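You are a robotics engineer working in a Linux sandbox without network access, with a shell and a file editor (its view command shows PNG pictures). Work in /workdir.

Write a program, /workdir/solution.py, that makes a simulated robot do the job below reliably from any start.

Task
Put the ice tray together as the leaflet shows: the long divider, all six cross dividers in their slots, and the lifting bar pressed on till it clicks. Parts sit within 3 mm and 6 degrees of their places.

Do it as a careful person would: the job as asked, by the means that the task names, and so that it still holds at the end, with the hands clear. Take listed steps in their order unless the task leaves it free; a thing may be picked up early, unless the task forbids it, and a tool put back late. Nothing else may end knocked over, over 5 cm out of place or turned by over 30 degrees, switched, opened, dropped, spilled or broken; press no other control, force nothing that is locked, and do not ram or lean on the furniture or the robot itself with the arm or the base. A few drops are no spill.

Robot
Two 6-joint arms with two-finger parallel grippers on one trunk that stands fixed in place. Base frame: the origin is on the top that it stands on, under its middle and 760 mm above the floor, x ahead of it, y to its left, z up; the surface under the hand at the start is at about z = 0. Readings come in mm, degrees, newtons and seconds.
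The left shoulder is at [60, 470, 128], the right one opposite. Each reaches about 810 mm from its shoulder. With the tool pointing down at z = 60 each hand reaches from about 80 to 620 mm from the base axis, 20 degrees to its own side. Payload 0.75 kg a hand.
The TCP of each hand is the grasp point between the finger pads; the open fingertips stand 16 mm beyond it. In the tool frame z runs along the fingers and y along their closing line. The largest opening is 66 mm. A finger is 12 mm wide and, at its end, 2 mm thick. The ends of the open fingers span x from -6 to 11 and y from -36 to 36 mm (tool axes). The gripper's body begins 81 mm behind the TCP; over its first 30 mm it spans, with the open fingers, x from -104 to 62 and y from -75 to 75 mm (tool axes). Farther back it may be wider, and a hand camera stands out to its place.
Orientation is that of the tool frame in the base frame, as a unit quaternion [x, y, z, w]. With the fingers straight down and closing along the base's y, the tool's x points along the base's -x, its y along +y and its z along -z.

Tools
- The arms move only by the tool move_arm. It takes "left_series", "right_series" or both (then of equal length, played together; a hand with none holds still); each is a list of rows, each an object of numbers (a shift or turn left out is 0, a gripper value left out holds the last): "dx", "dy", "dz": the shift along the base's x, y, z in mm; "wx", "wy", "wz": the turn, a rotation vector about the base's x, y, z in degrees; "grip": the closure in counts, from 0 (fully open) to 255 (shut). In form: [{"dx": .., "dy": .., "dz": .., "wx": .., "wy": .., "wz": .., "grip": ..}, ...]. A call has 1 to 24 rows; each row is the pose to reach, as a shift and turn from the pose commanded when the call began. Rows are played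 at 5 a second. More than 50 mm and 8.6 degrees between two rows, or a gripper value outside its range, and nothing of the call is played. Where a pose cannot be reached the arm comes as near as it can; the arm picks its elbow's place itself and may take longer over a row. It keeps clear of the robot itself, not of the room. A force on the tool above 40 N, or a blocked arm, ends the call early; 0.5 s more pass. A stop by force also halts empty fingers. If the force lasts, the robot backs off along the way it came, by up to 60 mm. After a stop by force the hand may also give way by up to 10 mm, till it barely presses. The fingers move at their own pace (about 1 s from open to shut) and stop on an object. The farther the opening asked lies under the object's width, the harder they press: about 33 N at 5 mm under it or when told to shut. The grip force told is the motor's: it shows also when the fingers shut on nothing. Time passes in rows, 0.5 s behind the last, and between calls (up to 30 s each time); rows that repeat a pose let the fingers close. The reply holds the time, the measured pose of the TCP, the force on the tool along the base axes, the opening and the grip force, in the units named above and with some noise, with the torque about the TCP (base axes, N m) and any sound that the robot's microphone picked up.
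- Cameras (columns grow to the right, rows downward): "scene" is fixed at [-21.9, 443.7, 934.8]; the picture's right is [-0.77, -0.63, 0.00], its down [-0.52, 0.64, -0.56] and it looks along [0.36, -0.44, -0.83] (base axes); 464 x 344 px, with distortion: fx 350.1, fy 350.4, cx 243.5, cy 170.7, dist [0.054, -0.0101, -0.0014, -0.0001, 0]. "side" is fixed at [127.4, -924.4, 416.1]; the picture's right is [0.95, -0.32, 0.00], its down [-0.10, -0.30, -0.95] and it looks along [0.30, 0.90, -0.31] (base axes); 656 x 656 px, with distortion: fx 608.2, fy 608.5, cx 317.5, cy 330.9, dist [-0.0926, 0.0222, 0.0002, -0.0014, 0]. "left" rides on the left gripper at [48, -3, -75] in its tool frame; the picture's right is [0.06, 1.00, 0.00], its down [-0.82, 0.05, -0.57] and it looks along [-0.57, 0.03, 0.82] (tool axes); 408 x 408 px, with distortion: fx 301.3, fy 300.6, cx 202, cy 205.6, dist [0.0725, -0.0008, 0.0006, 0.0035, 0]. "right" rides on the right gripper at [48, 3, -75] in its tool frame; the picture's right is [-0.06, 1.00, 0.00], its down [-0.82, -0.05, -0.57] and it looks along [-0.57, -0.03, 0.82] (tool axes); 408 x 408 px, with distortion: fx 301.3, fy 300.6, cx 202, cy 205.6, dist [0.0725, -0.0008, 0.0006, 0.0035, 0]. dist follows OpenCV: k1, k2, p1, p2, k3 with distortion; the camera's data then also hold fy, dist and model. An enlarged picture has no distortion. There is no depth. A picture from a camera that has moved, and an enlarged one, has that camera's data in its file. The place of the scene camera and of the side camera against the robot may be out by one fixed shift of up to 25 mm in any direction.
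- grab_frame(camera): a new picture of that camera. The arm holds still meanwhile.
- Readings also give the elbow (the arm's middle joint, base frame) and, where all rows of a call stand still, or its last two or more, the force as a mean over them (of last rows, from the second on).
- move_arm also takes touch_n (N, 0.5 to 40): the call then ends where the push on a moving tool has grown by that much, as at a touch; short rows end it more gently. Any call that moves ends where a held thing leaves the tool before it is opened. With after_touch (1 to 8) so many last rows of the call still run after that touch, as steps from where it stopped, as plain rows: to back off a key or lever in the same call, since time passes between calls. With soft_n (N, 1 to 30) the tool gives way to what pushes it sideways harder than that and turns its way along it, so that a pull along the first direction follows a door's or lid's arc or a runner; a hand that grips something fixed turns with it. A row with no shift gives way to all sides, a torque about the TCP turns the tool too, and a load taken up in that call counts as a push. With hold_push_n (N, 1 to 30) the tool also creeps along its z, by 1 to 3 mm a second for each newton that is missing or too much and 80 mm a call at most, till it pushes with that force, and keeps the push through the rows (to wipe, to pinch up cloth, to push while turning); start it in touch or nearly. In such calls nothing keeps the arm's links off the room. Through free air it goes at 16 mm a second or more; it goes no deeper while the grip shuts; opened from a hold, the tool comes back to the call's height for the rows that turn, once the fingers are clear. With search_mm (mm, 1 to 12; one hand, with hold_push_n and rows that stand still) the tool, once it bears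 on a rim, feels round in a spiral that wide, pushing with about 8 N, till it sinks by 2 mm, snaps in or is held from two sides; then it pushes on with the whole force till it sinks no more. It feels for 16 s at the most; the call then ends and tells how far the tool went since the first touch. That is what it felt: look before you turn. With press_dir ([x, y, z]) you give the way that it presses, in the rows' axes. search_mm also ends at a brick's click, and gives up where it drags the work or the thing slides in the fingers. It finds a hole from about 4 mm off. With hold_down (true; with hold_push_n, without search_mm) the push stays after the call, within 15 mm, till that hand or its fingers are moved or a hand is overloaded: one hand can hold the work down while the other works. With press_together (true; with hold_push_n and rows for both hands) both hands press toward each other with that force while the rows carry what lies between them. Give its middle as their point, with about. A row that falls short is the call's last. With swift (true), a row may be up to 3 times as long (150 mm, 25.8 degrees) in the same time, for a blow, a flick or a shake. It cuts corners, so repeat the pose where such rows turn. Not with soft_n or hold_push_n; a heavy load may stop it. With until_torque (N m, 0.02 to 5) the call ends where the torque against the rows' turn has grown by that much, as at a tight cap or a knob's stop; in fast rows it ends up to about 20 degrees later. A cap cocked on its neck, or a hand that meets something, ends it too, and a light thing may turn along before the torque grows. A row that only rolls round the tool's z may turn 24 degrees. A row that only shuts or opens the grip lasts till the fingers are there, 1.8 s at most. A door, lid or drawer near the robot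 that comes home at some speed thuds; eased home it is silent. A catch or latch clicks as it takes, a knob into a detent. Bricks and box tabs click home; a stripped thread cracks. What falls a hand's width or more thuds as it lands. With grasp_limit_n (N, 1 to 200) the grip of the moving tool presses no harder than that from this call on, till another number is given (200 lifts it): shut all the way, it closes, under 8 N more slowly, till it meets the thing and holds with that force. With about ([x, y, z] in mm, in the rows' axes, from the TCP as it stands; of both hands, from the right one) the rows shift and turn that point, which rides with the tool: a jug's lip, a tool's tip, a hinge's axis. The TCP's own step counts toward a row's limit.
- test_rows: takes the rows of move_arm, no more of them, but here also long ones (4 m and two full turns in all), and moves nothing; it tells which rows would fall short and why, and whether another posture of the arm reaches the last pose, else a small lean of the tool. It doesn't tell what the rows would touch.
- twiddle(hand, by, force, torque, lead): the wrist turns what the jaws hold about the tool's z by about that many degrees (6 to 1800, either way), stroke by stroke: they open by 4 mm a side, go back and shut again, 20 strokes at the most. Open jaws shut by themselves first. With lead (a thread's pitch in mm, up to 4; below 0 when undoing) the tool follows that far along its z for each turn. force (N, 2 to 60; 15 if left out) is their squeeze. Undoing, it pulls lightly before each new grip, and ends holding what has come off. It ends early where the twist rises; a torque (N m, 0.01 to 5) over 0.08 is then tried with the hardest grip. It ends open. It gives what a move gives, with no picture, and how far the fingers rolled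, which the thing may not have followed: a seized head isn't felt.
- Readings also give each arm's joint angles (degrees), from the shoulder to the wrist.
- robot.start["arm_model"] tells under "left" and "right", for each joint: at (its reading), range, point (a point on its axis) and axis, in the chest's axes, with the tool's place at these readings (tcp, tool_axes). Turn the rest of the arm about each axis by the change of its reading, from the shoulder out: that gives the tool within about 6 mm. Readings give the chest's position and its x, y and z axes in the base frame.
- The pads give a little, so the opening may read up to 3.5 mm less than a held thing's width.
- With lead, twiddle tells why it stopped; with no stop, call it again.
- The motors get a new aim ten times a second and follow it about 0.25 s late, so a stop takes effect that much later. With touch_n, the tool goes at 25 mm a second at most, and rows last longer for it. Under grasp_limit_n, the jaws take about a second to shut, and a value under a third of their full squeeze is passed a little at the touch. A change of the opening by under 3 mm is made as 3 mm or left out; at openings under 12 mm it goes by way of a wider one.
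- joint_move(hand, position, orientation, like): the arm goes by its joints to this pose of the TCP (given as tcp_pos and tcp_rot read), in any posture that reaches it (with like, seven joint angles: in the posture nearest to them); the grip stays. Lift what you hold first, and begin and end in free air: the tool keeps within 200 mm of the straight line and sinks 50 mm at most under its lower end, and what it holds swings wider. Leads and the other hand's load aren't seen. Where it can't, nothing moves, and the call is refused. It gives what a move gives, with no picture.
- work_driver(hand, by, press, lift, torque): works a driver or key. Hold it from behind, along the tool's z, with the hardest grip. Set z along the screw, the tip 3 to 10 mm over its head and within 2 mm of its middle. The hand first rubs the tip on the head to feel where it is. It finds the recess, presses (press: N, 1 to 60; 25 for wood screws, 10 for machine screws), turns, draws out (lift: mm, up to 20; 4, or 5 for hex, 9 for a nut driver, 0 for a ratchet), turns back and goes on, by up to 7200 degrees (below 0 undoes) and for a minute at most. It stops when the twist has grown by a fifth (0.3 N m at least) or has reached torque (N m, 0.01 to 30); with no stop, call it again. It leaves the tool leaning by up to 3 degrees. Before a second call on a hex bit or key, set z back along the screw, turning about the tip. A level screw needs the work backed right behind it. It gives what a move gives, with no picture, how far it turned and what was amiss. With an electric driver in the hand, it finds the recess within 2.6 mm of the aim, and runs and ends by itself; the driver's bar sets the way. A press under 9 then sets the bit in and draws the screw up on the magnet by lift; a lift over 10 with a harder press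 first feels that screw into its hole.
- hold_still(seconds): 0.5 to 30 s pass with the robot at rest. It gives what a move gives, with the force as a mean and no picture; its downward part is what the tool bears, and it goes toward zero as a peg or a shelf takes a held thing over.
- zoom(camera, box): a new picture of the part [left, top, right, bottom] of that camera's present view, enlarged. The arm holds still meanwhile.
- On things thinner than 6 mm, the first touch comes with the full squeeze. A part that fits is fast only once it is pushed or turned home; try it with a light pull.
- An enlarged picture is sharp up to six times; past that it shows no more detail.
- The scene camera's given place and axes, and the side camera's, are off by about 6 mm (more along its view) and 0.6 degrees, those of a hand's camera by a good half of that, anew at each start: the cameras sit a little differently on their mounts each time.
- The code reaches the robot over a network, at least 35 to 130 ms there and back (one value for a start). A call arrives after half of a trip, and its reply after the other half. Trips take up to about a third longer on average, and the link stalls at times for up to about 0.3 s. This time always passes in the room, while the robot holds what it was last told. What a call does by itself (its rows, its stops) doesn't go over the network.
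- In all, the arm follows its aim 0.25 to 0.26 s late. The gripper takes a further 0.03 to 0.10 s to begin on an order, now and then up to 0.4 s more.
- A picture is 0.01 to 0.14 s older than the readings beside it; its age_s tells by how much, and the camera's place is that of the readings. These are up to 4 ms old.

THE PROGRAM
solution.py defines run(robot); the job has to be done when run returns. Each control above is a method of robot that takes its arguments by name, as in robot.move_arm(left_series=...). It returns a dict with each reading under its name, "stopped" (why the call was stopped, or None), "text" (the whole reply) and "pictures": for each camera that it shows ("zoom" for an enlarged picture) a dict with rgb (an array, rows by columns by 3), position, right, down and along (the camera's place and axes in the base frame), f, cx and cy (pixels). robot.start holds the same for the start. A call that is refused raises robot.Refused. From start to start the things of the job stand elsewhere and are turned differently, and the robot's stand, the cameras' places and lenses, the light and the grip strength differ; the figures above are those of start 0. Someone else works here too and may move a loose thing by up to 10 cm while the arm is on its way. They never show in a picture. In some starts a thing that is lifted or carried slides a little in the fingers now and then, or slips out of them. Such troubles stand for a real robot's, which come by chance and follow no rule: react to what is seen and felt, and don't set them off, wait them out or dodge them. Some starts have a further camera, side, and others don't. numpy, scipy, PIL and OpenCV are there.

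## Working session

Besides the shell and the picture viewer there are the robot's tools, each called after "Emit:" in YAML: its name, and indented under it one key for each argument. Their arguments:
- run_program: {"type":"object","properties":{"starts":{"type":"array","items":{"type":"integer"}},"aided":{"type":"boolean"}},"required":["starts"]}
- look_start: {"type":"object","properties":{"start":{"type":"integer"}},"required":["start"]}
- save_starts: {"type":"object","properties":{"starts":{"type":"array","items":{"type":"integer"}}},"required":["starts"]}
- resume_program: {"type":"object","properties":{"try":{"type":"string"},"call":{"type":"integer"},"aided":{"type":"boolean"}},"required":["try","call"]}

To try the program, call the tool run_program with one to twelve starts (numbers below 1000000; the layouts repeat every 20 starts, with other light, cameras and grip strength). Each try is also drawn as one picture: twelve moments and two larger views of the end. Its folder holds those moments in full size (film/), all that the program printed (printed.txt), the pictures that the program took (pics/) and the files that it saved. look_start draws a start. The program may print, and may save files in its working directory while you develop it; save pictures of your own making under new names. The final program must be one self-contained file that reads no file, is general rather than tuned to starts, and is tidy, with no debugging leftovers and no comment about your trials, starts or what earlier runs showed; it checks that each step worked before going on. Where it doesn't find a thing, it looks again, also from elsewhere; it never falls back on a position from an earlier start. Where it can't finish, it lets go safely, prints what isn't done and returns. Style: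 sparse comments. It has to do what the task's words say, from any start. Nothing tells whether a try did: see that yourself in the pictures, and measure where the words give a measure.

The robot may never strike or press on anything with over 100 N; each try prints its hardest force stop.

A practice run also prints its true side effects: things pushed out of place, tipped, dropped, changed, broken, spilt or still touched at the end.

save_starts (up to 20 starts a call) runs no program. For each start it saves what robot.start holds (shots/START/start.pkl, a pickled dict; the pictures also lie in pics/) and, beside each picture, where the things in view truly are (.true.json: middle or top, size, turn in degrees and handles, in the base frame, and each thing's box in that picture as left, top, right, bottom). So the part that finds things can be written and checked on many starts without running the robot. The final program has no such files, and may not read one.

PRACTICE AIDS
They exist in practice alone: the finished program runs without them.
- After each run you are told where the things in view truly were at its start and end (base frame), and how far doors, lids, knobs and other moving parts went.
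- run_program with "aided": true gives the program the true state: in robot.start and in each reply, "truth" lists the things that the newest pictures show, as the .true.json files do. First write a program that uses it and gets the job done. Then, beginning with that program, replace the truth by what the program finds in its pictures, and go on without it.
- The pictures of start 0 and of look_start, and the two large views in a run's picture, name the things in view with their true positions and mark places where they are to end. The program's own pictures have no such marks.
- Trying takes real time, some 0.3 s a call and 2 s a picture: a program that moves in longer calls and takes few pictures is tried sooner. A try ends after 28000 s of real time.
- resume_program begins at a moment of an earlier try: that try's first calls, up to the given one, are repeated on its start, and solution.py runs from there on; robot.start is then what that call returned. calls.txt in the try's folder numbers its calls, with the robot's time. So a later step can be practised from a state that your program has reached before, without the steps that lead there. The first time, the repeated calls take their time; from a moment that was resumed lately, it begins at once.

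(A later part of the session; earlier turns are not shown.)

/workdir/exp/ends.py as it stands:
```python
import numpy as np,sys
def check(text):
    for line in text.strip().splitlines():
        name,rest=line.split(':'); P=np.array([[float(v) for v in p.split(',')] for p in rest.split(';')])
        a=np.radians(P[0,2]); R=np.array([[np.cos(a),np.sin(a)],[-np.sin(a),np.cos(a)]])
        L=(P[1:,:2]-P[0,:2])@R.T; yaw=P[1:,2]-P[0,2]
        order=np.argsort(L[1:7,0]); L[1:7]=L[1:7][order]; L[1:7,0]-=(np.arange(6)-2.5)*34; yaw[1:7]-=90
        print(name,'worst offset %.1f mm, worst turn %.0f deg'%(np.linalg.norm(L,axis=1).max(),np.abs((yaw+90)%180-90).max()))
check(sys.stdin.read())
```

Emit:
run_program:
  starts: [311401,427822,538243,649664,750085,861506,972927,183348,294769,405190]

```text
start 311401: the program ran to its end; ended at 755 s after 504 calls; force stops 0; side effects: none; picture: runs/058_start311401/film.png
truly, at the start (base frame, mm): ice tray middle [270.0, -19.0, 18.0], turned -97.0 degrees; long divider middle [338.0, -310.0, 31.0], turned -90.0 degrees; cross divider middle [308.0, 355.0, 34.0], turned 0.0 degrees; cross divider middle [308.0, 317.0, 34.0], turned 0.0 degrees; cross divider middle [308.0, 279.0, 34.0], turned 0.0 degrees; cross divider middle [308.0, 241.0, 34.0], turned 0.0 degrees; cross divider middle [308.0, 203.0, 34.0], turned 0.0 degrees; cross divider middle [308.0, 165.0, 34.0], turned 0.0 degrees; lifting bar middle [232.0, -356.0, 11.0], turned 90.0 degrees; divider rack middle [308.0, 260.0, 11.0], turned -90.0 degrees; coffee mill crank middle [650.0, -14.0, 237.0], turned to 0.0 degrees (shut 0.0, open 360.0); drying board middle [308.0, -310.0, 11.0], turned -90.0 degrees; nutcracker lever middle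 [667.0, 412.0, 200.0], turned to 100.0 degrees (shut 0.0, open 100.0); nutcracker middle [527.0, 412.0, 29.0], turned -90.0 degrees; crisper box middle [475.0, 556.0, 86.0], turned -90.0 degrees; ice tray leaflet middle [632.0, -336.0, 133.0], turned -96.0 degrees
truly, at the end (base frame, mm): ice tray middle [268.0, -22.0, 18.0], turned -98.0 degrees; long divider middle [268.0, -22.0, 25.0], turned -98.0 degrees; cross divider middle [281.0, 62.0, 28.0], turned 172.0 degrees; cross divider middle [276.0, 29.0, 28.0], turned 172.0 degrees; cross divider middle [271.0, -5.0, 28.0], turned -8.0 degrees; cross divider middle [266.0, -39.0, 28.0], turned -8.0 degrees; cross divider middle [261.0, -72.0, 28.0], turned -8.0 degrees; cross divider middle [256.0, -106.0, 28.0], turned -8.0 degrees; lifting bar middle [268.0, -22.0, 50.0], turned -98.0 degrees; divider rack middle [308.0, 258.0, 11.0], turned -90.0 degrees; drying board middle [308.0, -310.0, 11.0], turned -90.0 degrees
truly, parts that move: coffee mill crank turns from 0 (shut) to 360 (open) degrees: 0 at the start, 0 to 0 on the way, 0 at the end; nutcracker lever turns from 0 (shut) to 100 (open) degrees: 100 at the start, 100 to 100 on the way, 100 at the end
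The ice tray is assembled.

start 427822: the program ran to its end; ended at 710 s after 437 calls; force stops 0; side effects: none; picture: runs/058_start427822/film.png
truly, at the start (base frame, mm): ice tray middle [309.0, -7.0, 18.0], turned -106.0 degrees; long divider middle [338.0, -310.0, 31.0], turned -90.0 degrees; cross divider middle [308.0, 355.0, 34.0], turned 0.0 degrees; cross divider middle [308.0, 317.0, 34.0], turned 0.0 degrees; cross divider middle [308.0, 279.0, 34.0], turned 0.0 degrees; cross divider middle [308.0, 241.0, 34.0], turned 0.0 degrees; cross divider middle [308.0, 203.0, 34.0], turned 0.0 degrees; cross divider middle [308.0, 165.0, 34.0], turned 0.0 degrees; lifting bar middle [226.0, -276.0, 12.0], turned -110.0 degrees; divider rack middle [308.0, 260.0, 11.0], turned -90.0 degrees; coffee mill crank middle [650.0, -14.0, 237.0], turned to 0.0 degrees (shut 0.0, open 360.0); crisper box middle [475.0, 556.0, 86.0], turned -90.0 degrees; drying board middle [308.0, -310.0, 11.0], turned -90.0 degrees; nutcracker middle [527.0, 412.0, 29.0], turned -90.0 degrees; nutcracker lever middle [667.0, 412.0, 200.0], turned to 100.0 degrees (shut 0.0, open 100.0); ice tray leaflet middle [644.0, -319.0, 133.0], turned -84.0 degrees
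truly, at the end (base frame, mm): ice tray middle [295.0, -6.0, 18.0], turned -99.0 degrees; long divider middle [295.0, -6.0, 25.0], turned -99.0 degrees; cross divider middle [309.0, 78.0, 28.0], turned 171.0 degrees; cross divider middle [303.0, 44.0, 28.0], turned 171.0 degrees; cross divider middle [298.0, 10.0, 28.0], turned -9.0 degrees; cross divider middle [292.0, -23.0, 28.0], turned -9.0 degrees; cross divider middle [287.0, -57.0, 28.0], turned -9.0 degrees; cross divider middle [281.0, -90.0, 28.0], turned -9.0 degrees; lifting bar middle [295.0, -6.0, 50.0], turned -99.0 degrees; divider rack middle [308.0, 261.0, 11.0], turned -90.0 degrees; drying board middle [309.0, -310.0, 11.0], turned -90.0 degrees
truly, parts that move: coffee mill crank turns from 0 (shut) to 360 (open) degrees: 0 at the start, 0 to 0 on the way, 0 at the end; nutcracker lever turns from 0 (shut) to 100 (open) degrees: 100 at the start, 100 to 100 on the way, 100 at the end
The ice tray is assembled.

start 538243: the program ran to its end; ended at 828 s after 543 calls; force stops 0; side effects: none; picture: runs/058_start538243/film.png
truly, at the start (base frame, mm): ice tray middle [341.0, -41.0, 18.0], turned 3.0 degrees; long divider middle [333.0, -313.0, 31.0], turned -88.0 degrees; cross divider middle [306.0, 335.0, 34.0], turned 2.0 degrees; cross divider middle [307.0, 297.0, 34.0], turned 2.0 degrees; cross divider middle [309.0, 259.0, 34.0], turned 2.0 degrees; cross divider middle [310.0, 222.0, 34.0], turned 2.0 degrees; cross divider middle [311.0, 184.0, 34.0], turned 2.0 degrees; cross divider middle [312.0, 146.0, 34.0], turned 2.0 degrees; lifting bar middle [231.0, -361.0, 12.0], turned 92.0 degrees; divider rack middle [309.0, 240.0, 11.0],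 turned -88.0 degrees; coffee mill crank middle [650.0, -14.0, 237.0], turned to 0.0 degrees (shut 0.0, open 360.0); drying board middle [303.0, -314.0, 11.0], turned -88.0 degrees; ice tray leaflet middle [646.0, -271.0, 133.0], turned -85.0 degrees; nutcracker lever middle [667.0, 412.0, 200.0], turned to 100.0 degrees (shut 0.0, open 100.0); nutcracker middle [527.0, 412.0, 29.0], turned -90.0 degrees
truly, at the end (base frame, mm): ice tray middle [338.0, -35.0, 18.0], turned 4.0 degrees; long divider middle [339.0, -35.0, 25.0], turned -176.0 degrees; cross divider middle [423.0, -30.0, 28.0], turned 94.0 degrees; cross divider middle [390.0, -32.0, 28.0], turned 94.0 degrees; cross divider middle [356.0, -34.0, 28.0], turned 94.0 degrees; cross divider middle [322.0, -36.0, 28.0], turned -86.0 degrees; cross divider middle [288.0, -39.0, 28.0], turned -86.0 degrees; cross divider middle [254.0, -41.0, 28.0], turned -86.0 degrees; lifting bar middle [339.0, -35.0, 50.0], turned -176.0 degrees; drying board middle [304.0, -314.0, 11.0], turned -88.0 degrees; divider rack middle [309.0, 243.0, 11.0], turned -88.0 degrees
truly, parts that move: coffee mill crank turns from 0 (shut) to 360 (open) degrees: 0 at the start, 0 to 0 on the way, 0 at the end; nutcracker lever turns from 0 (shut) to 100 (open) degrees: 100 at the start, 100 to 100 on the way, 100 at the end
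Trying again: the part slipped out of the left hand.
The ice tray is assembled.

start 649664: the program ran to its end; ended at 662 s after 470 calls; force stops 0; side effects: none; picture: runs/058_start649664/film.png
truly, at the start (base frame, mm): ice tray middle [331.0, -7.0, 18.0], turned -59.0 degrees; long divider middle [330.0, -294.0, 31.0], turned -89.0 degrees; cross divider middle [308.0, 355.0, 34.0], turned 0.0 degrees; cross divider middle [308.0, 317.0, 34.0], turned 0.0 degrees; cross divider middle [308.0, 279.0, 34.0], turned 0.0 degrees; cross divider middle [308.0, 241.0, 34.0], turned 0.0 degrees; cross divider middle [308.0, 203.0, 34.0], turned 0.0 degrees; cross divider middle [308.0, 165.0, 34.0], turned 0.0 degrees; lifting bar middle [270.0, -295.0, 34.0], turned -89.0 degrees; divider rack middle [308.0, 260.0, 11.0], turned -90.0 degrees; coffee mill crank middle [650.0, -14.0, 237.0], turned to 0.0 degrees (shut 0.0, open 360.0); drying board middle [300.0, -294.0, 11.0], turned -89.0 degrees; ice tray leaflet middle [634.0, -233.0, 133.0], turned -97.0 degrees
truly, at the end (base frame, mm): ice tray middle [333.0, -2.0, 18.0], turned -52.0 degrees; long divider middle [333.0, -2.0, 25.0], turned -52.0 degrees; cross divider middle [280.0, 64.0, 28.0], turned 38.0 degrees; cross divider middle [301.0, 38.0, 28.0], turned 38.0 degrees; cross divider middle [322.0, 11.0, 28.0], turned -142.0 degrees; cross divider middle [344.0, -16.0, 28.0], turned -142.0 degrees; cross divider middle [365.0, -42.0, 28.0], turned -142.0 degrees; cross divider middle [386.0, -69.0, 28.0], turned -142.0 degrees; lifting bar middle [333.0, -2.0, 50.0], turned -52.0 degrees; divider rack middle [308.0, 261.0, 11.0], turned -90.0 degrees; drying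 board middle [298.0, -295.0, 11.0], turned -89.0 degrees; ice tray leaflet middle [634.0, -233.0, 133.0], turned -97.0 degrees; nutcracker middle [527.0, 412.0, 29.0], turned -90.0 degrees; nutcracker lever middle [667.0, 412.0, 200.0], turned to 100.0 degrees (shut 0.0, open 100.0); coffee mill crank middle [650.0, -14.0, 237.0], turned to 0.0 degrees (shut 0.0, open 360.0); crisper box middle [475.0, 556.0, 86.0], turned -90.0 degrees
truly, parts that move: coffee mill crank turns from 0 (shut) to 360 (open) degrees: 0 at the start, 0 to 0 on the way, 0 at the end; nutcracker lever turns from 0 (shut) to 100 (open) degrees: 100 at the start, 100 to 100 on the way, 100 at the end
The ice tray is assembled.

start 750085: the program ran to its end; ended at 597 s after 399 calls; force stops 0; side effects: none; picture: runs/058_start750085/film.png
truly, at the start (base frame, mm): ice tray middle [339.0, -9.0, 18.0], turned -135.0 degrees; long divider middle [338.0, -310.0, 31.0], turned -90.0 degrees; cross divider middle [308.0, 355.0, 34.0], turned 0.0 degrees; cross divider middle [308.0, 317.0, 34.0], turned 0.0 degrees; cross divider middle [308.0, 279.0, 34.0], turned 0.0 degrees; cross divider middle [308.0, 241.0, 34.0], turned 0.0 degrees; cross divider middle [308.0, 203.0, 34.0], turned 0.0 degrees; cross divider middle [308.0, 165.0, 34.0], turned 0.0 degrees; lifting bar middle [278.0, -310.0, 34.0], turned -90.0 degrees; divider rack middle [308.0, 260.0, 11.0], turned -90.0 degrees; coffee mill crank middle [650.0, -14.0, 237.0], turned to 0.0 degrees (shut 0.0, open 360.0); drying board middle [308.0, -310.0, 11.0], turned -90.0 degrees; ice tray leaflet middle [631.0, -353.0, 133.0], turned -87.0 degrees; nutcracker lever middle [667.0, 412.0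, 200.0], turned to 100.0 degrees (shut 0.0, open 100.0); nutcracker middle [527.0, 412.0, 29.0], turned -90.0 degrees
truly, at the end (base frame, mm): ice tray middle [333.0, -12.0, 18.0], turned -134.0 degrees; long divider middle [333.0, -12.0, 25.0], turned -134.0 degrees; cross divider middle [392.0, 50.0, 28.0], turned 136.0 degrees; cross divider middle [368.0, 25.0, 28.0], turned 136.0 degrees; cross divider middle [345.0, 0.0, 28.0], turned -44.0 degrees; cross divider middle [321.0, -24.0, 28.0], turned -44.0 degrees; cross divider middle [298.0, -49.0, 28.0], turned -44.0 degrees; cross divider middle [274.0, -74.0, 28.0], turned -44.0 degrees; lifting bar middle [333.0, -12.0, 50.0], turned -134.0 degrees; divider rack middle [308.0, 260.0, 11.0], turned -90.0 degrees; drying board middle [306.0, -310.0, 11.0], turned -90.0 degrees; ice tray leaflet middle [631.0, -353.0, 133.0], turned -87.0 degrees; nutcracker middle [527.0, 412.0, 29.0], turned -90.0 degrees; nutcracker lever middle [667.0, 412.0, 200.0], turned to 100.0 degrees (shut 0.0, open 100.0); coffee mill crank middle [650.0, -14.0, 237.0], turned to 0.0 degrees (shut 0.0, open 360.0); crisper box middle [475.0, 556.0, 86.0], turned -90.0 degrees
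truly, parts that move: coffee mill crank turns from 0 (shut) to 360 (open) degrees: 0 at the start, 0 to 0 on the way, 0 at the end; nutcracker lever turns from 0 (shut) to 100 (open) degrees: 100 at the start, 100 to 100 on the way, 100 at the end
The ice tray is assembled.

start 861506: the program ran to its end; ended at 667 s after 454 calls; force stops 0; side effects: none; picture: runs/058_start861506/film.png
truly, at the start (base frame, mm): ice tray middle [342.0, 77.0, 18.0], turned 161.0 degrees; long divider middle [338.0, -260.0, 31.0], turned -90.0 degrees; cross divider middle [308.0, 405.0, 34.0], turned 0.0 degrees; cross divider middle [308.0, 367.0, 34.0], turned 0.0 degrees; cross divider middle [308.0, 329.0, 34.0], turned 0.0 degrees; cross divider middle [308.0, 291.0, 34.0], turned 0.0 degrees; cross divider middle [308.0, 253.0, 34.0], turned 0.0 degrees; cross divider middle [308.0, 215.0, 34.0], turned 0.0 degrees; lifting bar middle [278.0, -260.0, 34.0], turned -90.0 degrees; divider rack middle [308.0, 310.0, 11.0], turned -90.0 degrees; drying board middle [308.0, -260.0, 11.0], turned -90.0 degrees; coffee mill crank middle [650.0, 36.0, 237.0], turned to 0.0 degrees (shut 0.0, open 360.0); nutcracker lever middle [667.0, 462.0, 200.0], turned to 100.0 degrees (shut 0.0, open 100.0); crisper box middle [475.0, 606.0, 86.0], turned -90.0 degrees; nutcracker middle [527.0, 462.0, 29.0], turned -90.0 degrees; ice tray leaflet middle [656.0, -203.0, 133.0], turned -87.0 degrees
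truly, at the end (base frame, mm): ice tray middle [349.0, 81.0, 18.0], turned 161.0 degrees; long divider middle [349.0, 81.0, 25.0], turned -19.0 degrees; cross divider middle [269.0, 109.0, 28.0], turned 71.0 degrees; cross divider middle [301.0, 97.0, 28.0], turned 71.0 degrees; cross divider middle [333.0, 86.0, 28.0], turned 71.0 degrees; cross divider middle [365.0, 75.0, 28.0], turned 71.0 degrees; cross divider middle [397.0, 64.0, 28.0], turned -109.0 degrees; cross divider middle [429.0, 53.0, 28.0], turned -109.0 degrees; lifting bar middle [349.0, 82.0, 50.0], turned -19.0 degrees; divider rack middle [308.0, 312.0, 11.0], turned -90.0 degrees; drying board middle [307.0, -260.0, 11.0], turned -90.0 degrees; ice tray leaflet middle [656.0, -203.0, 133.0], turned -87.0 degrees; coffee mill crank middle [650.0, 36.0, 237.0], turned to 0.0 degrees (shut 0.0, open 360.0); crisper box middle [475.0, 606.0, 86.0], turned -90.0 degrees; nutcracker middle [527.0, 462.0, 29.0], turned -90.0 degrees; nutcracker lever middle [667.0, 462.0, 200.0], turned to 100.0 degrees (shut 0.0, open 100.0)
truly, parts that move: coffee mill crank turns from 0 (shut) to 360 (open) degrees: 0 at the start, 0 to 0 on the way, 0 at the end; nutcracker lever turns from 0 (shut) to 100 (open) degrees: 100 at the start, 100 to 100 on the way, 100 at the end
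The ice tray is assembled.

start 972927: the program ran to its end; ended at 661 s after 454 calls; force stops 0; side effects: none; picture: runs/058_start972927/film.png
truly, at the start (base frame, mm): ice tray middle [341.0, -30.0, 18.0], turned -37.0 degrees; long divider middle [330.0, -294.0, 31.0], turned -90.0 degrees; cross divider middle [283.0, 320.0, 34.0], turned 4.0 degrees; cross divider middle [286.0, 282.0, 34.0], turned 4.0 degrees; cross divider middle [289.0, 244.0, 34.0], turned 4.0 degrees; cross divider middle [292.0, 206.0, 34.0], turned 4.0 degrees; cross divider middle [295.0, 169.0, 34.0], turned 4.0 degrees; cross divider middle [298.0, 131.0, 34.0], turned 4.0 degrees; lifting bar middle [270.0, -294.0, 34.0], turned -90.0 degrees; divider rack middle [290.0, 225.0, 11.0], turned -86.0 degrees; drying board middle [300.0, -294.0, 11.0], turned -90.0 degrees; coffee mill crank middle [650.0, -14.0, 237.0], turned to 0.0 degrees (shut 0.0, open 360.0); nutcracker middle [527.0, 412.0, 29.0], turned -90.0 degrees; nutcracker lever middle [667.0, 412.0, 200.0], turned to 100.0 degrees (shut 0.0, open 100.0); crisper box middle [475.0, 556.0, 86.0], turned -90.0 degrees; ice tray leaflet middle [634.0, -319.0, 133.0], turned -82.0 degrees
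truly, at the end (base frame, mm): ice tray middle [349.0, -34.0, 18.0], turned -36.0 degrees; long divider middle [349.0, -34.0, 25.0], turned -36.0 degrees; cross divider middle [281.0, 16.0, 28.0], turned 54.0 degrees; cross divider middle [308.0, -4.0, 28.0], turned 54.0 degrees; cross divider middle [336.0, -24.0, 28.0], turned -126.0 degrees; cross divider middle [363.0, -44.0, 28.0], turned -126.0 degrees; cross divider middle [391.0, -64.0, 28.0], turned -126.0 degrees; cross divider middle [418.0, -84.0, 28.0], turned -126.0 degrees; lifting bar middle [349.0, -34.0, 50.0], turned -36.0 degrees; divider rack middle [291.0, 227.0, 11.0], turned -85.0 degrees; drying board middle [299.0, -294.0, 11.0], turned -90.0 degrees; ice tray leaflet middle [634.0, -319.0, 133.0], turned -82.0 degrees; coffee mill crank middle [650.0, -14.0, 237.0], turned to 0.0 degrees (shut 0.0, open 360.0); nutcracker middle [527.0, 412.0, 29.0], turned -90.0 degrees; nutcracker lever middle [667.0, 412.0, 200.0], turned to 100.0 degrees (shut 0.0, open 100.0); crisper box middle [475.0, 556.0, 86.0], turned -90.0 degrees
truly, parts that move: coffee mill crank turns from 0 (shut) to 360 (open) degrees: 0 at the start, 0 to 0 on the way, 0 at the end; nutcracker lever turns from 0 (shut) to 100 (open) degrees: 100 at the start, 100 to 100 on the way, 100 at the end
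The ice tray is assembled.

start 183348: the program ran to its end; ended at 625 s after 431 calls; force stops 0; side effects: none; picture: runs/058_start183348/film.png
truly, at the start (base frame, mm): ice tray middle [338.0, -49.0, 18.0], turned 149.0 degrees; long divider middle [330.0, -324.0, 31.0], turned -93.0 degrees; cross divider middle [302.0, 345.0, 34.0], turned 2.0 degrees; cross divider middle [303.0, 307.0, 34.0], turned 2.0 degrees; cross divider middle [305.0, 269.0, 34.0], turned 2.0 degrees; cross divider middle [307.0, 231.0, 34.0], turned 2.0 degrees; cross divider middle [308.0, 193.0, 34.0], turned 2.0 degrees; cross divider middle [310.0, 155.0, 34.0], turned 2.0 degrees; lifting bar middle [270.0, -320.0, 34.0], turned -93.0 degrees; divider rack middle [306.0, 250.0, 11.0], turned -88.0 degrees; drying board middle [300.0, -322.0, 11.0], turned -93.0 degrees; coffee mill crank middle [650.0, -14.0, 237.0], turned to 0.0 degrees (shut 0.0, open 360.0); nutcracker lever middle [667.0, 412.0, 200.0], turned to 100.0 degrees (shut 0.0, open 100.0); nutcracker middle [527.0, 412.0, 29.0], turned -90.0 degrees; crisper box middle [475.0, 556.0, 86.0], turned -90.0 degrees; ice tray leaflet middle [639.0, -283.0, 133.0], turned -96.0 degrees
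truly, at the end (base frame, mm): ice tray middle [350.0, -49.0, 18.0], turned 151.0 degrees; long divider middle [350.0, -49.0, 25.0], turned 151.0 degrees; cross divider middle [425.0, -91.0, 28.0], turned 61.0 degrees; cross divider middle [395.0, -74.0, 28.0], turned 61.0 degrees; cross divider middle [365.0, -58.0, 28.0], turned -119.0 degrees; cross divider middle [335.0, -41.0, 28.0], turned -119.0 degrees; cross divider middle [306.0, -25.0, 28.0], turned -119.0 degrees; cross divider middle [276.0, -8.0, 28.0], turned -119.0 degrees; lifting bar middle [350.0, -49.0, 50.0], turned 151.0 degrees; divider rack middle [306.0, 250.0, 11.0], turned -88.0 degrees; drying board middle [300.0, -322.0, 11.0], turned -93.0 degrees; ice tray leaflet middle [639.0, -283.0, 133.0], turned -96.0 degrees; coffee mill crank middle [650.0, -14.0, 237.0], turned to 0.0 degrees (shut 0.0, open 360.0); nutcracker middle [527.0, 412.0, 29.0], turned -90.0 degrees
truly, parts that move: coffee mill crank turns from 0 (shut) to 360 (open) degrees: 0 at the start, 0 to 0 on the way, 0 at the end; nutcracker lever turns from 0 (shut) to 100 (open) degrees: 100 at the start, 100 to 100 on the way, 100 at the end
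The ice tray is assembled.

start 294769: the program ran to its end; ended at 673 s after 448 calls; force stops 0; side effects: none; picture: runs/058_start294769/film.png
truly, at the start (base frame, mm): ice tray middle [258.0, -20.0, 18.0], turned -90.0 degrees; long divider middle [276.0, -311.0, 31.0], turned -86.0 degrees; cross divider middle [258.0, 345.0, 34.0], turned 1.0 degrees; cross divider middle [259.0, 307.0, 34.0], turned 1.0 degrees; cross divider middle [259.0, 269.0, 34.0], turned 1.0 degrees; cross divider middle [260.0, 231.0, 34.0], turned 1.0 degrees; cross divider middle [260.0, 193.0, 34.0], turned 1.0 degrees; cross divider middle [261.0, 155.0, 34.0], turned 1.0 degrees; lifting bar middle [316.0, -328.0, 13.0], turned 94.0 degrees; divider rack middle [259.0, 250.0, 11.0], turned -89.0 degrees; nutcracker lever middle [617.0, 412.0, 200.0], turned to 100.0 degrees (shut 0.0, open 100.0); coffee mill crank middle [600.0, -14.0, 237.0], turned to 0.0 degrees (shut 0.0, open 360.0); nutcracker middle [477.0, 412.0, 29.0], turned -90.0 degrees; crisper box middle [493.0, 572.0, 86.0], turned -90.0 degrees; drying board middle [246.0, -313.0, 11.0], turned -86.0 degrees; ice tray leaflet middle [599.0, -308.0, 133.0], turned -86.0 degrees
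truly, at the end (base frame, mm): ice tray middle [246.0, -22.0, 18.0], turned -90.0 degrees; long divider middle [246.0, -22.0, 25.0], turned -90.0 degrees; cross divider middle [246.0, 63.0, 28.0], turned 180.0 degrees; cross divider middle [246.0, 29.0, 28.0], turned -180.0 degrees; cross divider middle [246.0, -5.0, 28.0], turned 180.0 degrees; cross divider middle [246.0, -39.0, 28.0], turned -180.0 degrees; cross divider middle [246.0, -73.0, 28.0], turned 0.0 degrees; cross divider middle [246.0, -107.0, 28.0], turned 0.0 degrees; lifting bar middle [246.0, -22.0, 50.0], turned -90.0 degrees; divider rack middle [260.0, 252.0, 11.0], turned -89.0 degrees; drying board middle [245.0, -313.0, 11.0], turned -86.0 degrees
truly, parts that move: nutcracker lever turns from 0 (shut) to 100 (open) degrees: 100 at the start, 100 to 100 on the way, 100 at the end; coffee mill crank turns from 0 (shut) to 360 (open) degrees: 0 at the start, 0 to 0 on the way, 0 at the end
The ice tray is assembled.

start 405190: the program ran to its end; ended at 726 s after 479 calls; force stops 0; side effects: none; picture: runs/058_start405190/film.png
truly, at the start (base frame, mm): ice tray middle [350.0, -46.0, 18.0], turned -25.0 degrees; long divider middle [333.0, -359.0, 31.0], turned -90.0 degrees; cross divider middle [296.0, 336.0, 34.0], turned 1.0 degrees; cross divider middle [297.0, 298.0, 34.0], turned 1.0 degrees; cross divider middle [297.0, 260.0, 34.0], turned 1.0 degrees; cross divider middle [298.0, 222.0, 34.0], turned 1.0 degrees; cross divider middle [299.0, 184.0, 34.0], turned 1.0 degrees; cross divider middle [299.0, 146.0, 34.0], turned 1.0 degrees; lifting bar middle [306.0, -348.0, 22.0], turned -89.0 degrees; divider rack middle [298.0, 241.0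, 11.0], turned -89.0 degrees; drying board middle [302.0, -359.0, 11.0], turned -90.0 degrees; coffee mill crank middle [650.0, -14.0, 237.0], turned to 0.0 degrees (shut 0.0, open 360.0); ice tray leaflet middle [619.0, -335.0, 133.0], turned -95.0 degrees; nutcracker middle [527.0, 412.0, 29.0], turned -90.0 degrees; nutcracker lever middle [667.0, 412.0, 200.0], turned to 100.0 degrees (shut 0.0, open 100.0)
truly, at the end (base frame, mm): ice tray middle [349.0, -50.0, 18.0], turned -26.0 degrees; long divider middle [349.0, -49.0, 25.0], turned 154.0 degrees; cross divider middle [426.0, -87.0, 28.0], turned 64.0 degrees; cross divider middle [395.0, -72.0, 28.0], turned 64.0 degrees; cross divider middle [364.0, -57.0, 28.0], turned -116.0 degrees; cross divider middle [334.0, -42.0, 28.0], turned -116.0 degrees; cross divider middle [303.0, -27.0, 28.0], turned -116.0 degrees; cross divider middle [273.0, -12.0, 28.0], turned -116.0 degrees; lifting bar middle [349.0, -49.0, 50.0], turned -26.0 degrees; divider rack middle [298.0, 241.0, 11.0], turned -89.0 degrees; drying board middle [302.0, -359.0, 11.0], turned -90.0 degrees; ice tray leaflet middle [619.0, -335.0, 133.0], turned -95.0 degrees; coffee mill crank middle [650.0, -14.0, 237.0], turned to 0.0 degrees (shut 0.0, open 360.0); nutcracker middle [527.0, 412.0, 29.0], turned -90.0 degrees
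truly, parts that move: coffee mill crank turns from 0 (shut) to 360 (open) degrees: 0 at the start, 0 to 0 on the way, 0 at the end; nutcracker lever turns from 0 (shut) to 100 (open) degrees: 100 at the start, 100 to 100 on the way, 100 at the end
The ice tray is assembled.
```

```bash
cd /workdir && python3 exp/ends.py <<'E'
311401:268,-22,-98;268,-22,-98;281,62,172;276,29,172;271,-5,-8;266,-39,-8;261,-72,-8;256,-106,-8;268,-22,-98
427822:295,-6,-99;295,-6,-99;309,78,171;303,44,171;298,10,-9;292,-23,-9;287,-57,-9;281,-90,-9;295,-6,-99
538243:338,-35,4;339,-35,-176;423,-30,94;390,-32,94;356,-34,94;322,-36,-86;288,-39,-86;254,-41,-86;339,-35,-176
649664:333,-2,-52;333,-2,-52;280,64,38;301,38,38;322,11,-142;344,-16,-142;365,-42,-142;386,-69,-142;333,-2,-52
750085:333,-12,-134;333,-12,-134;392,50,136;368,25,136;345,0,-44;321,-24,-44;298,-49,-44;274,-74,-44;333,-12,-134
861506:349,81,161;349,81,-19;269,109,71;301,97,71;333,86,71;365,75,71;397,64,-109;429,53,-109;349,82,-19
972927:349,-34,-36;349,-34,-36;281,16,54;308,-4,54;336,-24,-126;363,-44,-126;391,-64,-126;418,-84,-126;349,-34,-36
183348:350,-49,151;350,-49,151;425,-91,61;395,-74,61;365,-58,-119;335,-41,-119;306,-25,-119;276,-8,-119;350,-49,151
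294769:246,-22,-90;246,-22,-90;246,63,180;246,29,-180;246,-5,180;246,-39,-180;246,-73,0;246,-107,0;246,-22,-90
405190:349,-50,-26;349,-49,154;426,-87,64;395,-72,64;364,-57,-116;334,-42,-116;303,-27,-116;273,-12,-116;349,-49,-26
E
for r in runs/058_*; do cmp -s $r/solution.py solution.py && echo -n "same "; echo "$r clicks: $(grep -ci click $r/calls.txt) thuds: $(grep -ci thud $r/calls.txt)"; done; head -3 runs/058_start538243/calls.txt | cut -c1-250
```

```text
311401 worst offset 1.2 mm, worst turn 0 deg
427822 worst offset 0.9 mm, worst turn 0 deg
538243 worst offset 1.3 mm, worst turn 0 deg
649664 worst offset 1.2 mm, worst turn 0 deg
750085 worst offset 0.9 mm, worst turn 0 deg
861506 worst offset 1.0 mm, worst turn 0 deg
972927 worst offset 0.8 mm, worst turn 0 deg
183348 worst offset 1.0 mm, worst turn 0 deg
294769 worst offset 0.0 mm, worst turn 0 deg
405190 worst offset 1.0 mm, worst turn 0 deg
same runs/058_start183348 clicks: 0 thuds: 0
same runs/058_start294769 clicks: 0 thuds: 0
same runs/058_start311401 clicks: 0 thuds: 0
same runs/058_start405190 clicks: 0 thuds: 0
same runs/058_start427822 clicks: 0 thuds: 0
same runs/058_start538243 clicks: 0 thuds: 0
same runs/058_start649664 clicks: 0 thuds: 0
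same runs/058_start750085 clicks: 0 thuds: 0
same runs/058_start861506 clicks: 0 thuds: 0
same runs/058_start972927 clicks: 0 thuds: 0
1 0.9 s joint_move
2 0.9 s zoom
3 2.0 s joint_move
```

View /workdir/runs/058_start538243/film.png

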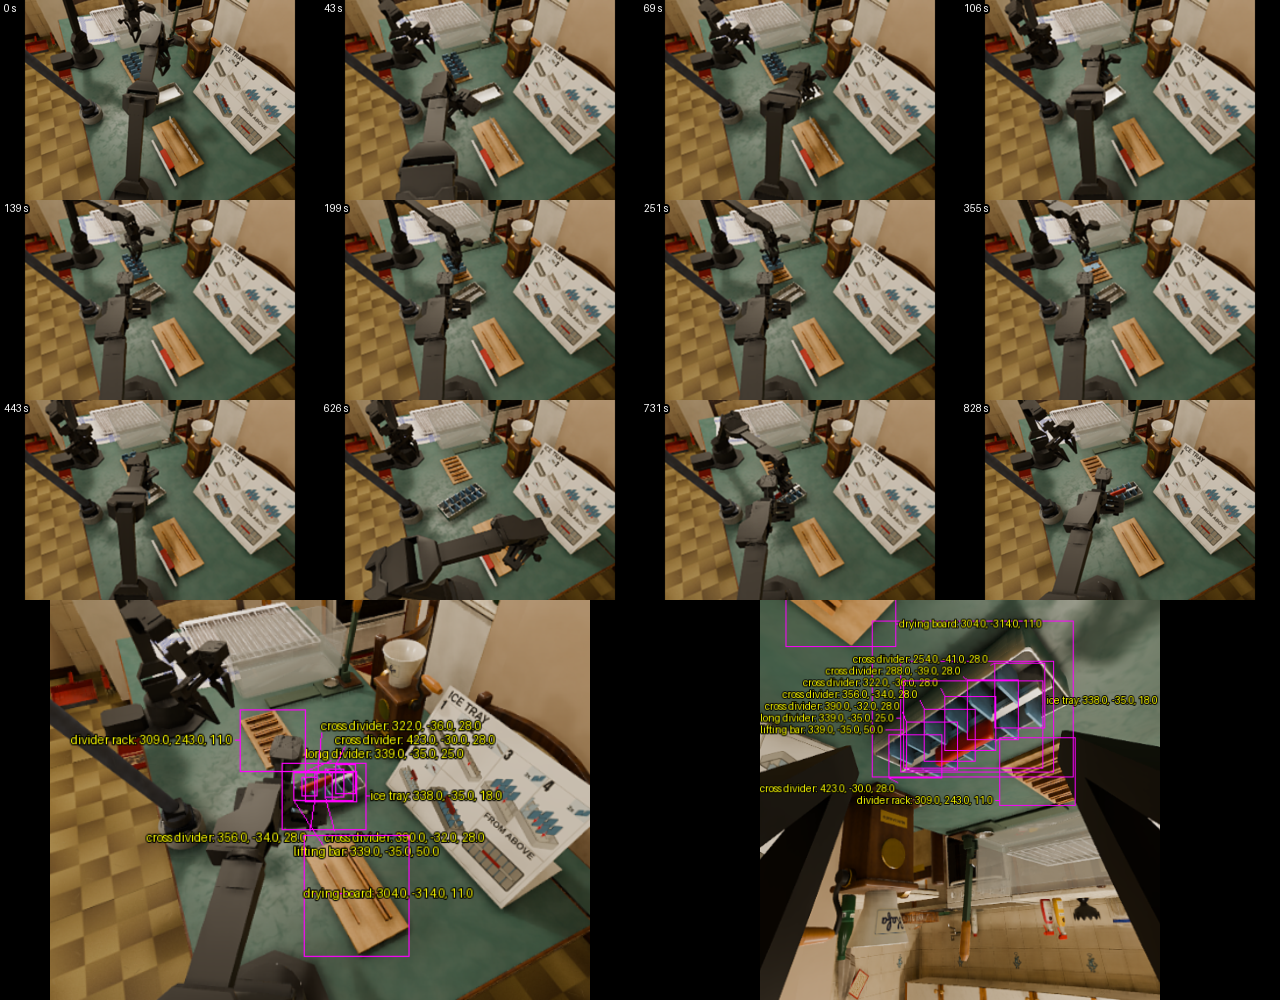

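```bash
cd /workdir && grep -n -i "click" solution.py; n=$(grep -n "def press" solution.py | head -1 | cut -d: -f1); sed -n "$((n)),$((n+60))p" solution.py; tail -n 50 solution.py
```

```text
1691:    def clicked(self):
1695:        """Whether the bar is on for good; its click tells that better than a picture does."""
1696:        return self.clicked() and norm(self.error(self.bar)[:3]) < 8
1699:        """Leans on the bar, harder step by step, till it clicks."""
1702:            if self.clicked() or arm.force[2] > 34 or start - arm.tool.T[2, 3] > 12:
1727:        if not self.clicked():
1728:            raise Trouble("the lifting bar did not click")
1749:        # the bar clicks only on dividers that are down
1836:        if part is self.bar and not self.clicked():
    def press(self, arm):
        """Leans on the bar, harder step by step, till it clicks."""
        rest, start = arm.command, arm.tool.T[2, 3]
        for depth in range(10, 70, 5):
            if self.clicked() or arm.force[2] > 34 or start - arm.tool.T[2, 3] > 12:
                break
            arm.play([arm.tool.solve(raised(arm.tool.forward(rest), -depth), rest)] * 2)
        arm.play(np.linspace(arm.command, rest, 4)[1:])

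    def press_on_top(self):
        """Presses the bar with both fingertips on its handle, where a grip would slide."""
        options = []
        for arm, yaw in itertools.product(self.arms, (90, -90)):
            G = self.bar.place @ flat(0, 0, yaw) @ pose((PAD, 0, self.bar.size[2] + TIP), DOWN)
            q = arm.tool.reach(raised(self.tray.world() @ G, 50))
            options += [] if q is None else [(abs(q[5]), arm, G)]
        if not options:
            raise Trouble("the lifting bar is out of reach")
        _, arm, G = min(options, key=lambda o: o[0])
        self.watch_from(arm.partner)
        arm.open(36)
        arm.go(raised(self.tray.world() @ G, 50))
        arm.feel()
        for height in (25, 10):
            self.approach_tray(arm, raised(G, height))
        arm.settle(raised(self.tray.world() @ G, 7), 0.8)
        arm.go(raised(self.tray.world() @ G, -1), 40, free=False)
        self.press(arm)
        arm.go(raised(arm.tool.T, 80), 80, free=False)
        if not self.clicked():
            raise Trouble("the lifting bar did not click")

    def release(self, part):
        arm = self.holder(part)
        arm.open(part.grasp.opening)
        part.parent, part.T = self.tray, part.place
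        arm.go(raised(arm.tool.T, 30), 60, free=False)
        arm.go(raised(arm.tool.T, 60))
        if self.amiss([part], arm.partner.look(self.tray_outline()), arm.look()):
            raise Trouble(f"the {part.name} is not in its place")

    def amiss(self, parts, *views):
        """Those of the parts in the tray that the pictures do not show in their places."""
        unseen = list(parts)
        for part in parts:
            self.belief.reset(part, [0.5, 0.5, 2, 1, 1, 0.3])
        for view in views:
            self.see(view, self.tray)
            for part in parts:
                if self.belief.measure(view, part) and part in unseen:
                    unseen.remove(part)
        # the bar clicks only on dividers that are down
        return [part for part in parts if part in unseen or not (self.in_place(part) or self.locked())]

    def set_down(self, part):
        """Puts the part in the hand on a free spot of the table; one that is upside down is laid over."""
        arm, options = self.holder(part), []
        posture = pose(R=rot(X * 28 * part.grasp.upside_down) @ DOWN @ part.grasp.T[:3, :3].T)
        line = np.outer(np.linspace(-0.5, 0.5, 21), X * part.size[0]) + 5 * Z
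        for x, y, yaw in itertools.product(range(160, 421, 20), range(-400, 301, 20), range(0, 360, 90)):
            points = apply(flat(x, y, yaw), line)
        self.open_steps = [self.long] + crosses + [self.bar]

    def review(self):
        """Looks the fitted parts over from both sides; any that is out of place is to be done again."""
        for arm in self.arms:
            self.check_tray(arm)
        fitted = self.load(self.tray)[1:]
        if self.bar in fitted:
            fitted.remove(self.long)  # the bar sits on it and hides it
        for part in self.amiss(fitted, *[arm.look(self.tray_outline()) for arm in self.arms])[::-1]:
            part.lost = True
            self.open_steps.insert(0, part)

    def prepare(self):
        self.survey()
        self.check_tray(self.left)
        self.bring_tray()
        self.plan()

    def assemble(self):
        self.persist(self.prepare)
        self.install(leave=1)
        self.bar.lost = True
        self.persist(self.review)
        self.install()
        self.persist(self.review)
        if self.open_steps == [self.bar]:  # no divider goes in past the bar
            self.install()

    def let_go(self):
        self.withdraw()
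        for part in filter(self.holder, self.parts):
            self.set_down(part)
        for arm in self.arms:
            self.watch_from(arm)


def run(robot):
    job = Job(robot)
    for aim, step in (("assemble the tray", job.assemble),
                      ("put the tray back", lambda: job.persist(job.return_tray)),
                      ("clear the hands", lambda: job.persist(job.let_go))):
        try:
            step()
        except job.troubles as trouble:
            print(f"Could not {aim}: {trouble}.")
    if job.open_steps:
        print("Not done: " + ", ".join(part.name for part in job.open_steps) + ".")
    else:
        print("The ice tray is assembled.")
```

```bash
cd /workdir && sed -n 1691,1697p solution.py; grep -n -i -E "sound|microphone|heard" solution.py; sed -n 1830,1842p solution.py
```

```text
    def clicked(self):
        return any("snap" in arm.heard for arm in self.arms)

    def locked(self):
        """Whether the bar is on for good; its click tells that better than a picture does."""
        return self.clicked() and norm(self.error(self.bar)[:3]) < 8

755:        self.command, self.in_step, self.lags, self.heard = self.tool.q.copy(), False, [], ""
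805:        self.heard += str(reply.get("heard", ""))
955:        self.heard += str(reply.get("heard", ""))
1692:        return any("snap" in arm.heard for arm in self.arms)
1830:                arm.heard = ""
                arm.heard = ""
            self.insert(part)
        self.push_home(part)
        if part is self.bar:
            self.press(self.holder(part))
        self.release(part)
        if part is self.bar and not self.clicked():
            self.press_on_top()
        if shifted and part is not self.bar:
            self.bring_tray()

    def persist(self, step, recover=None, tries=4):
        knocks = 0
```

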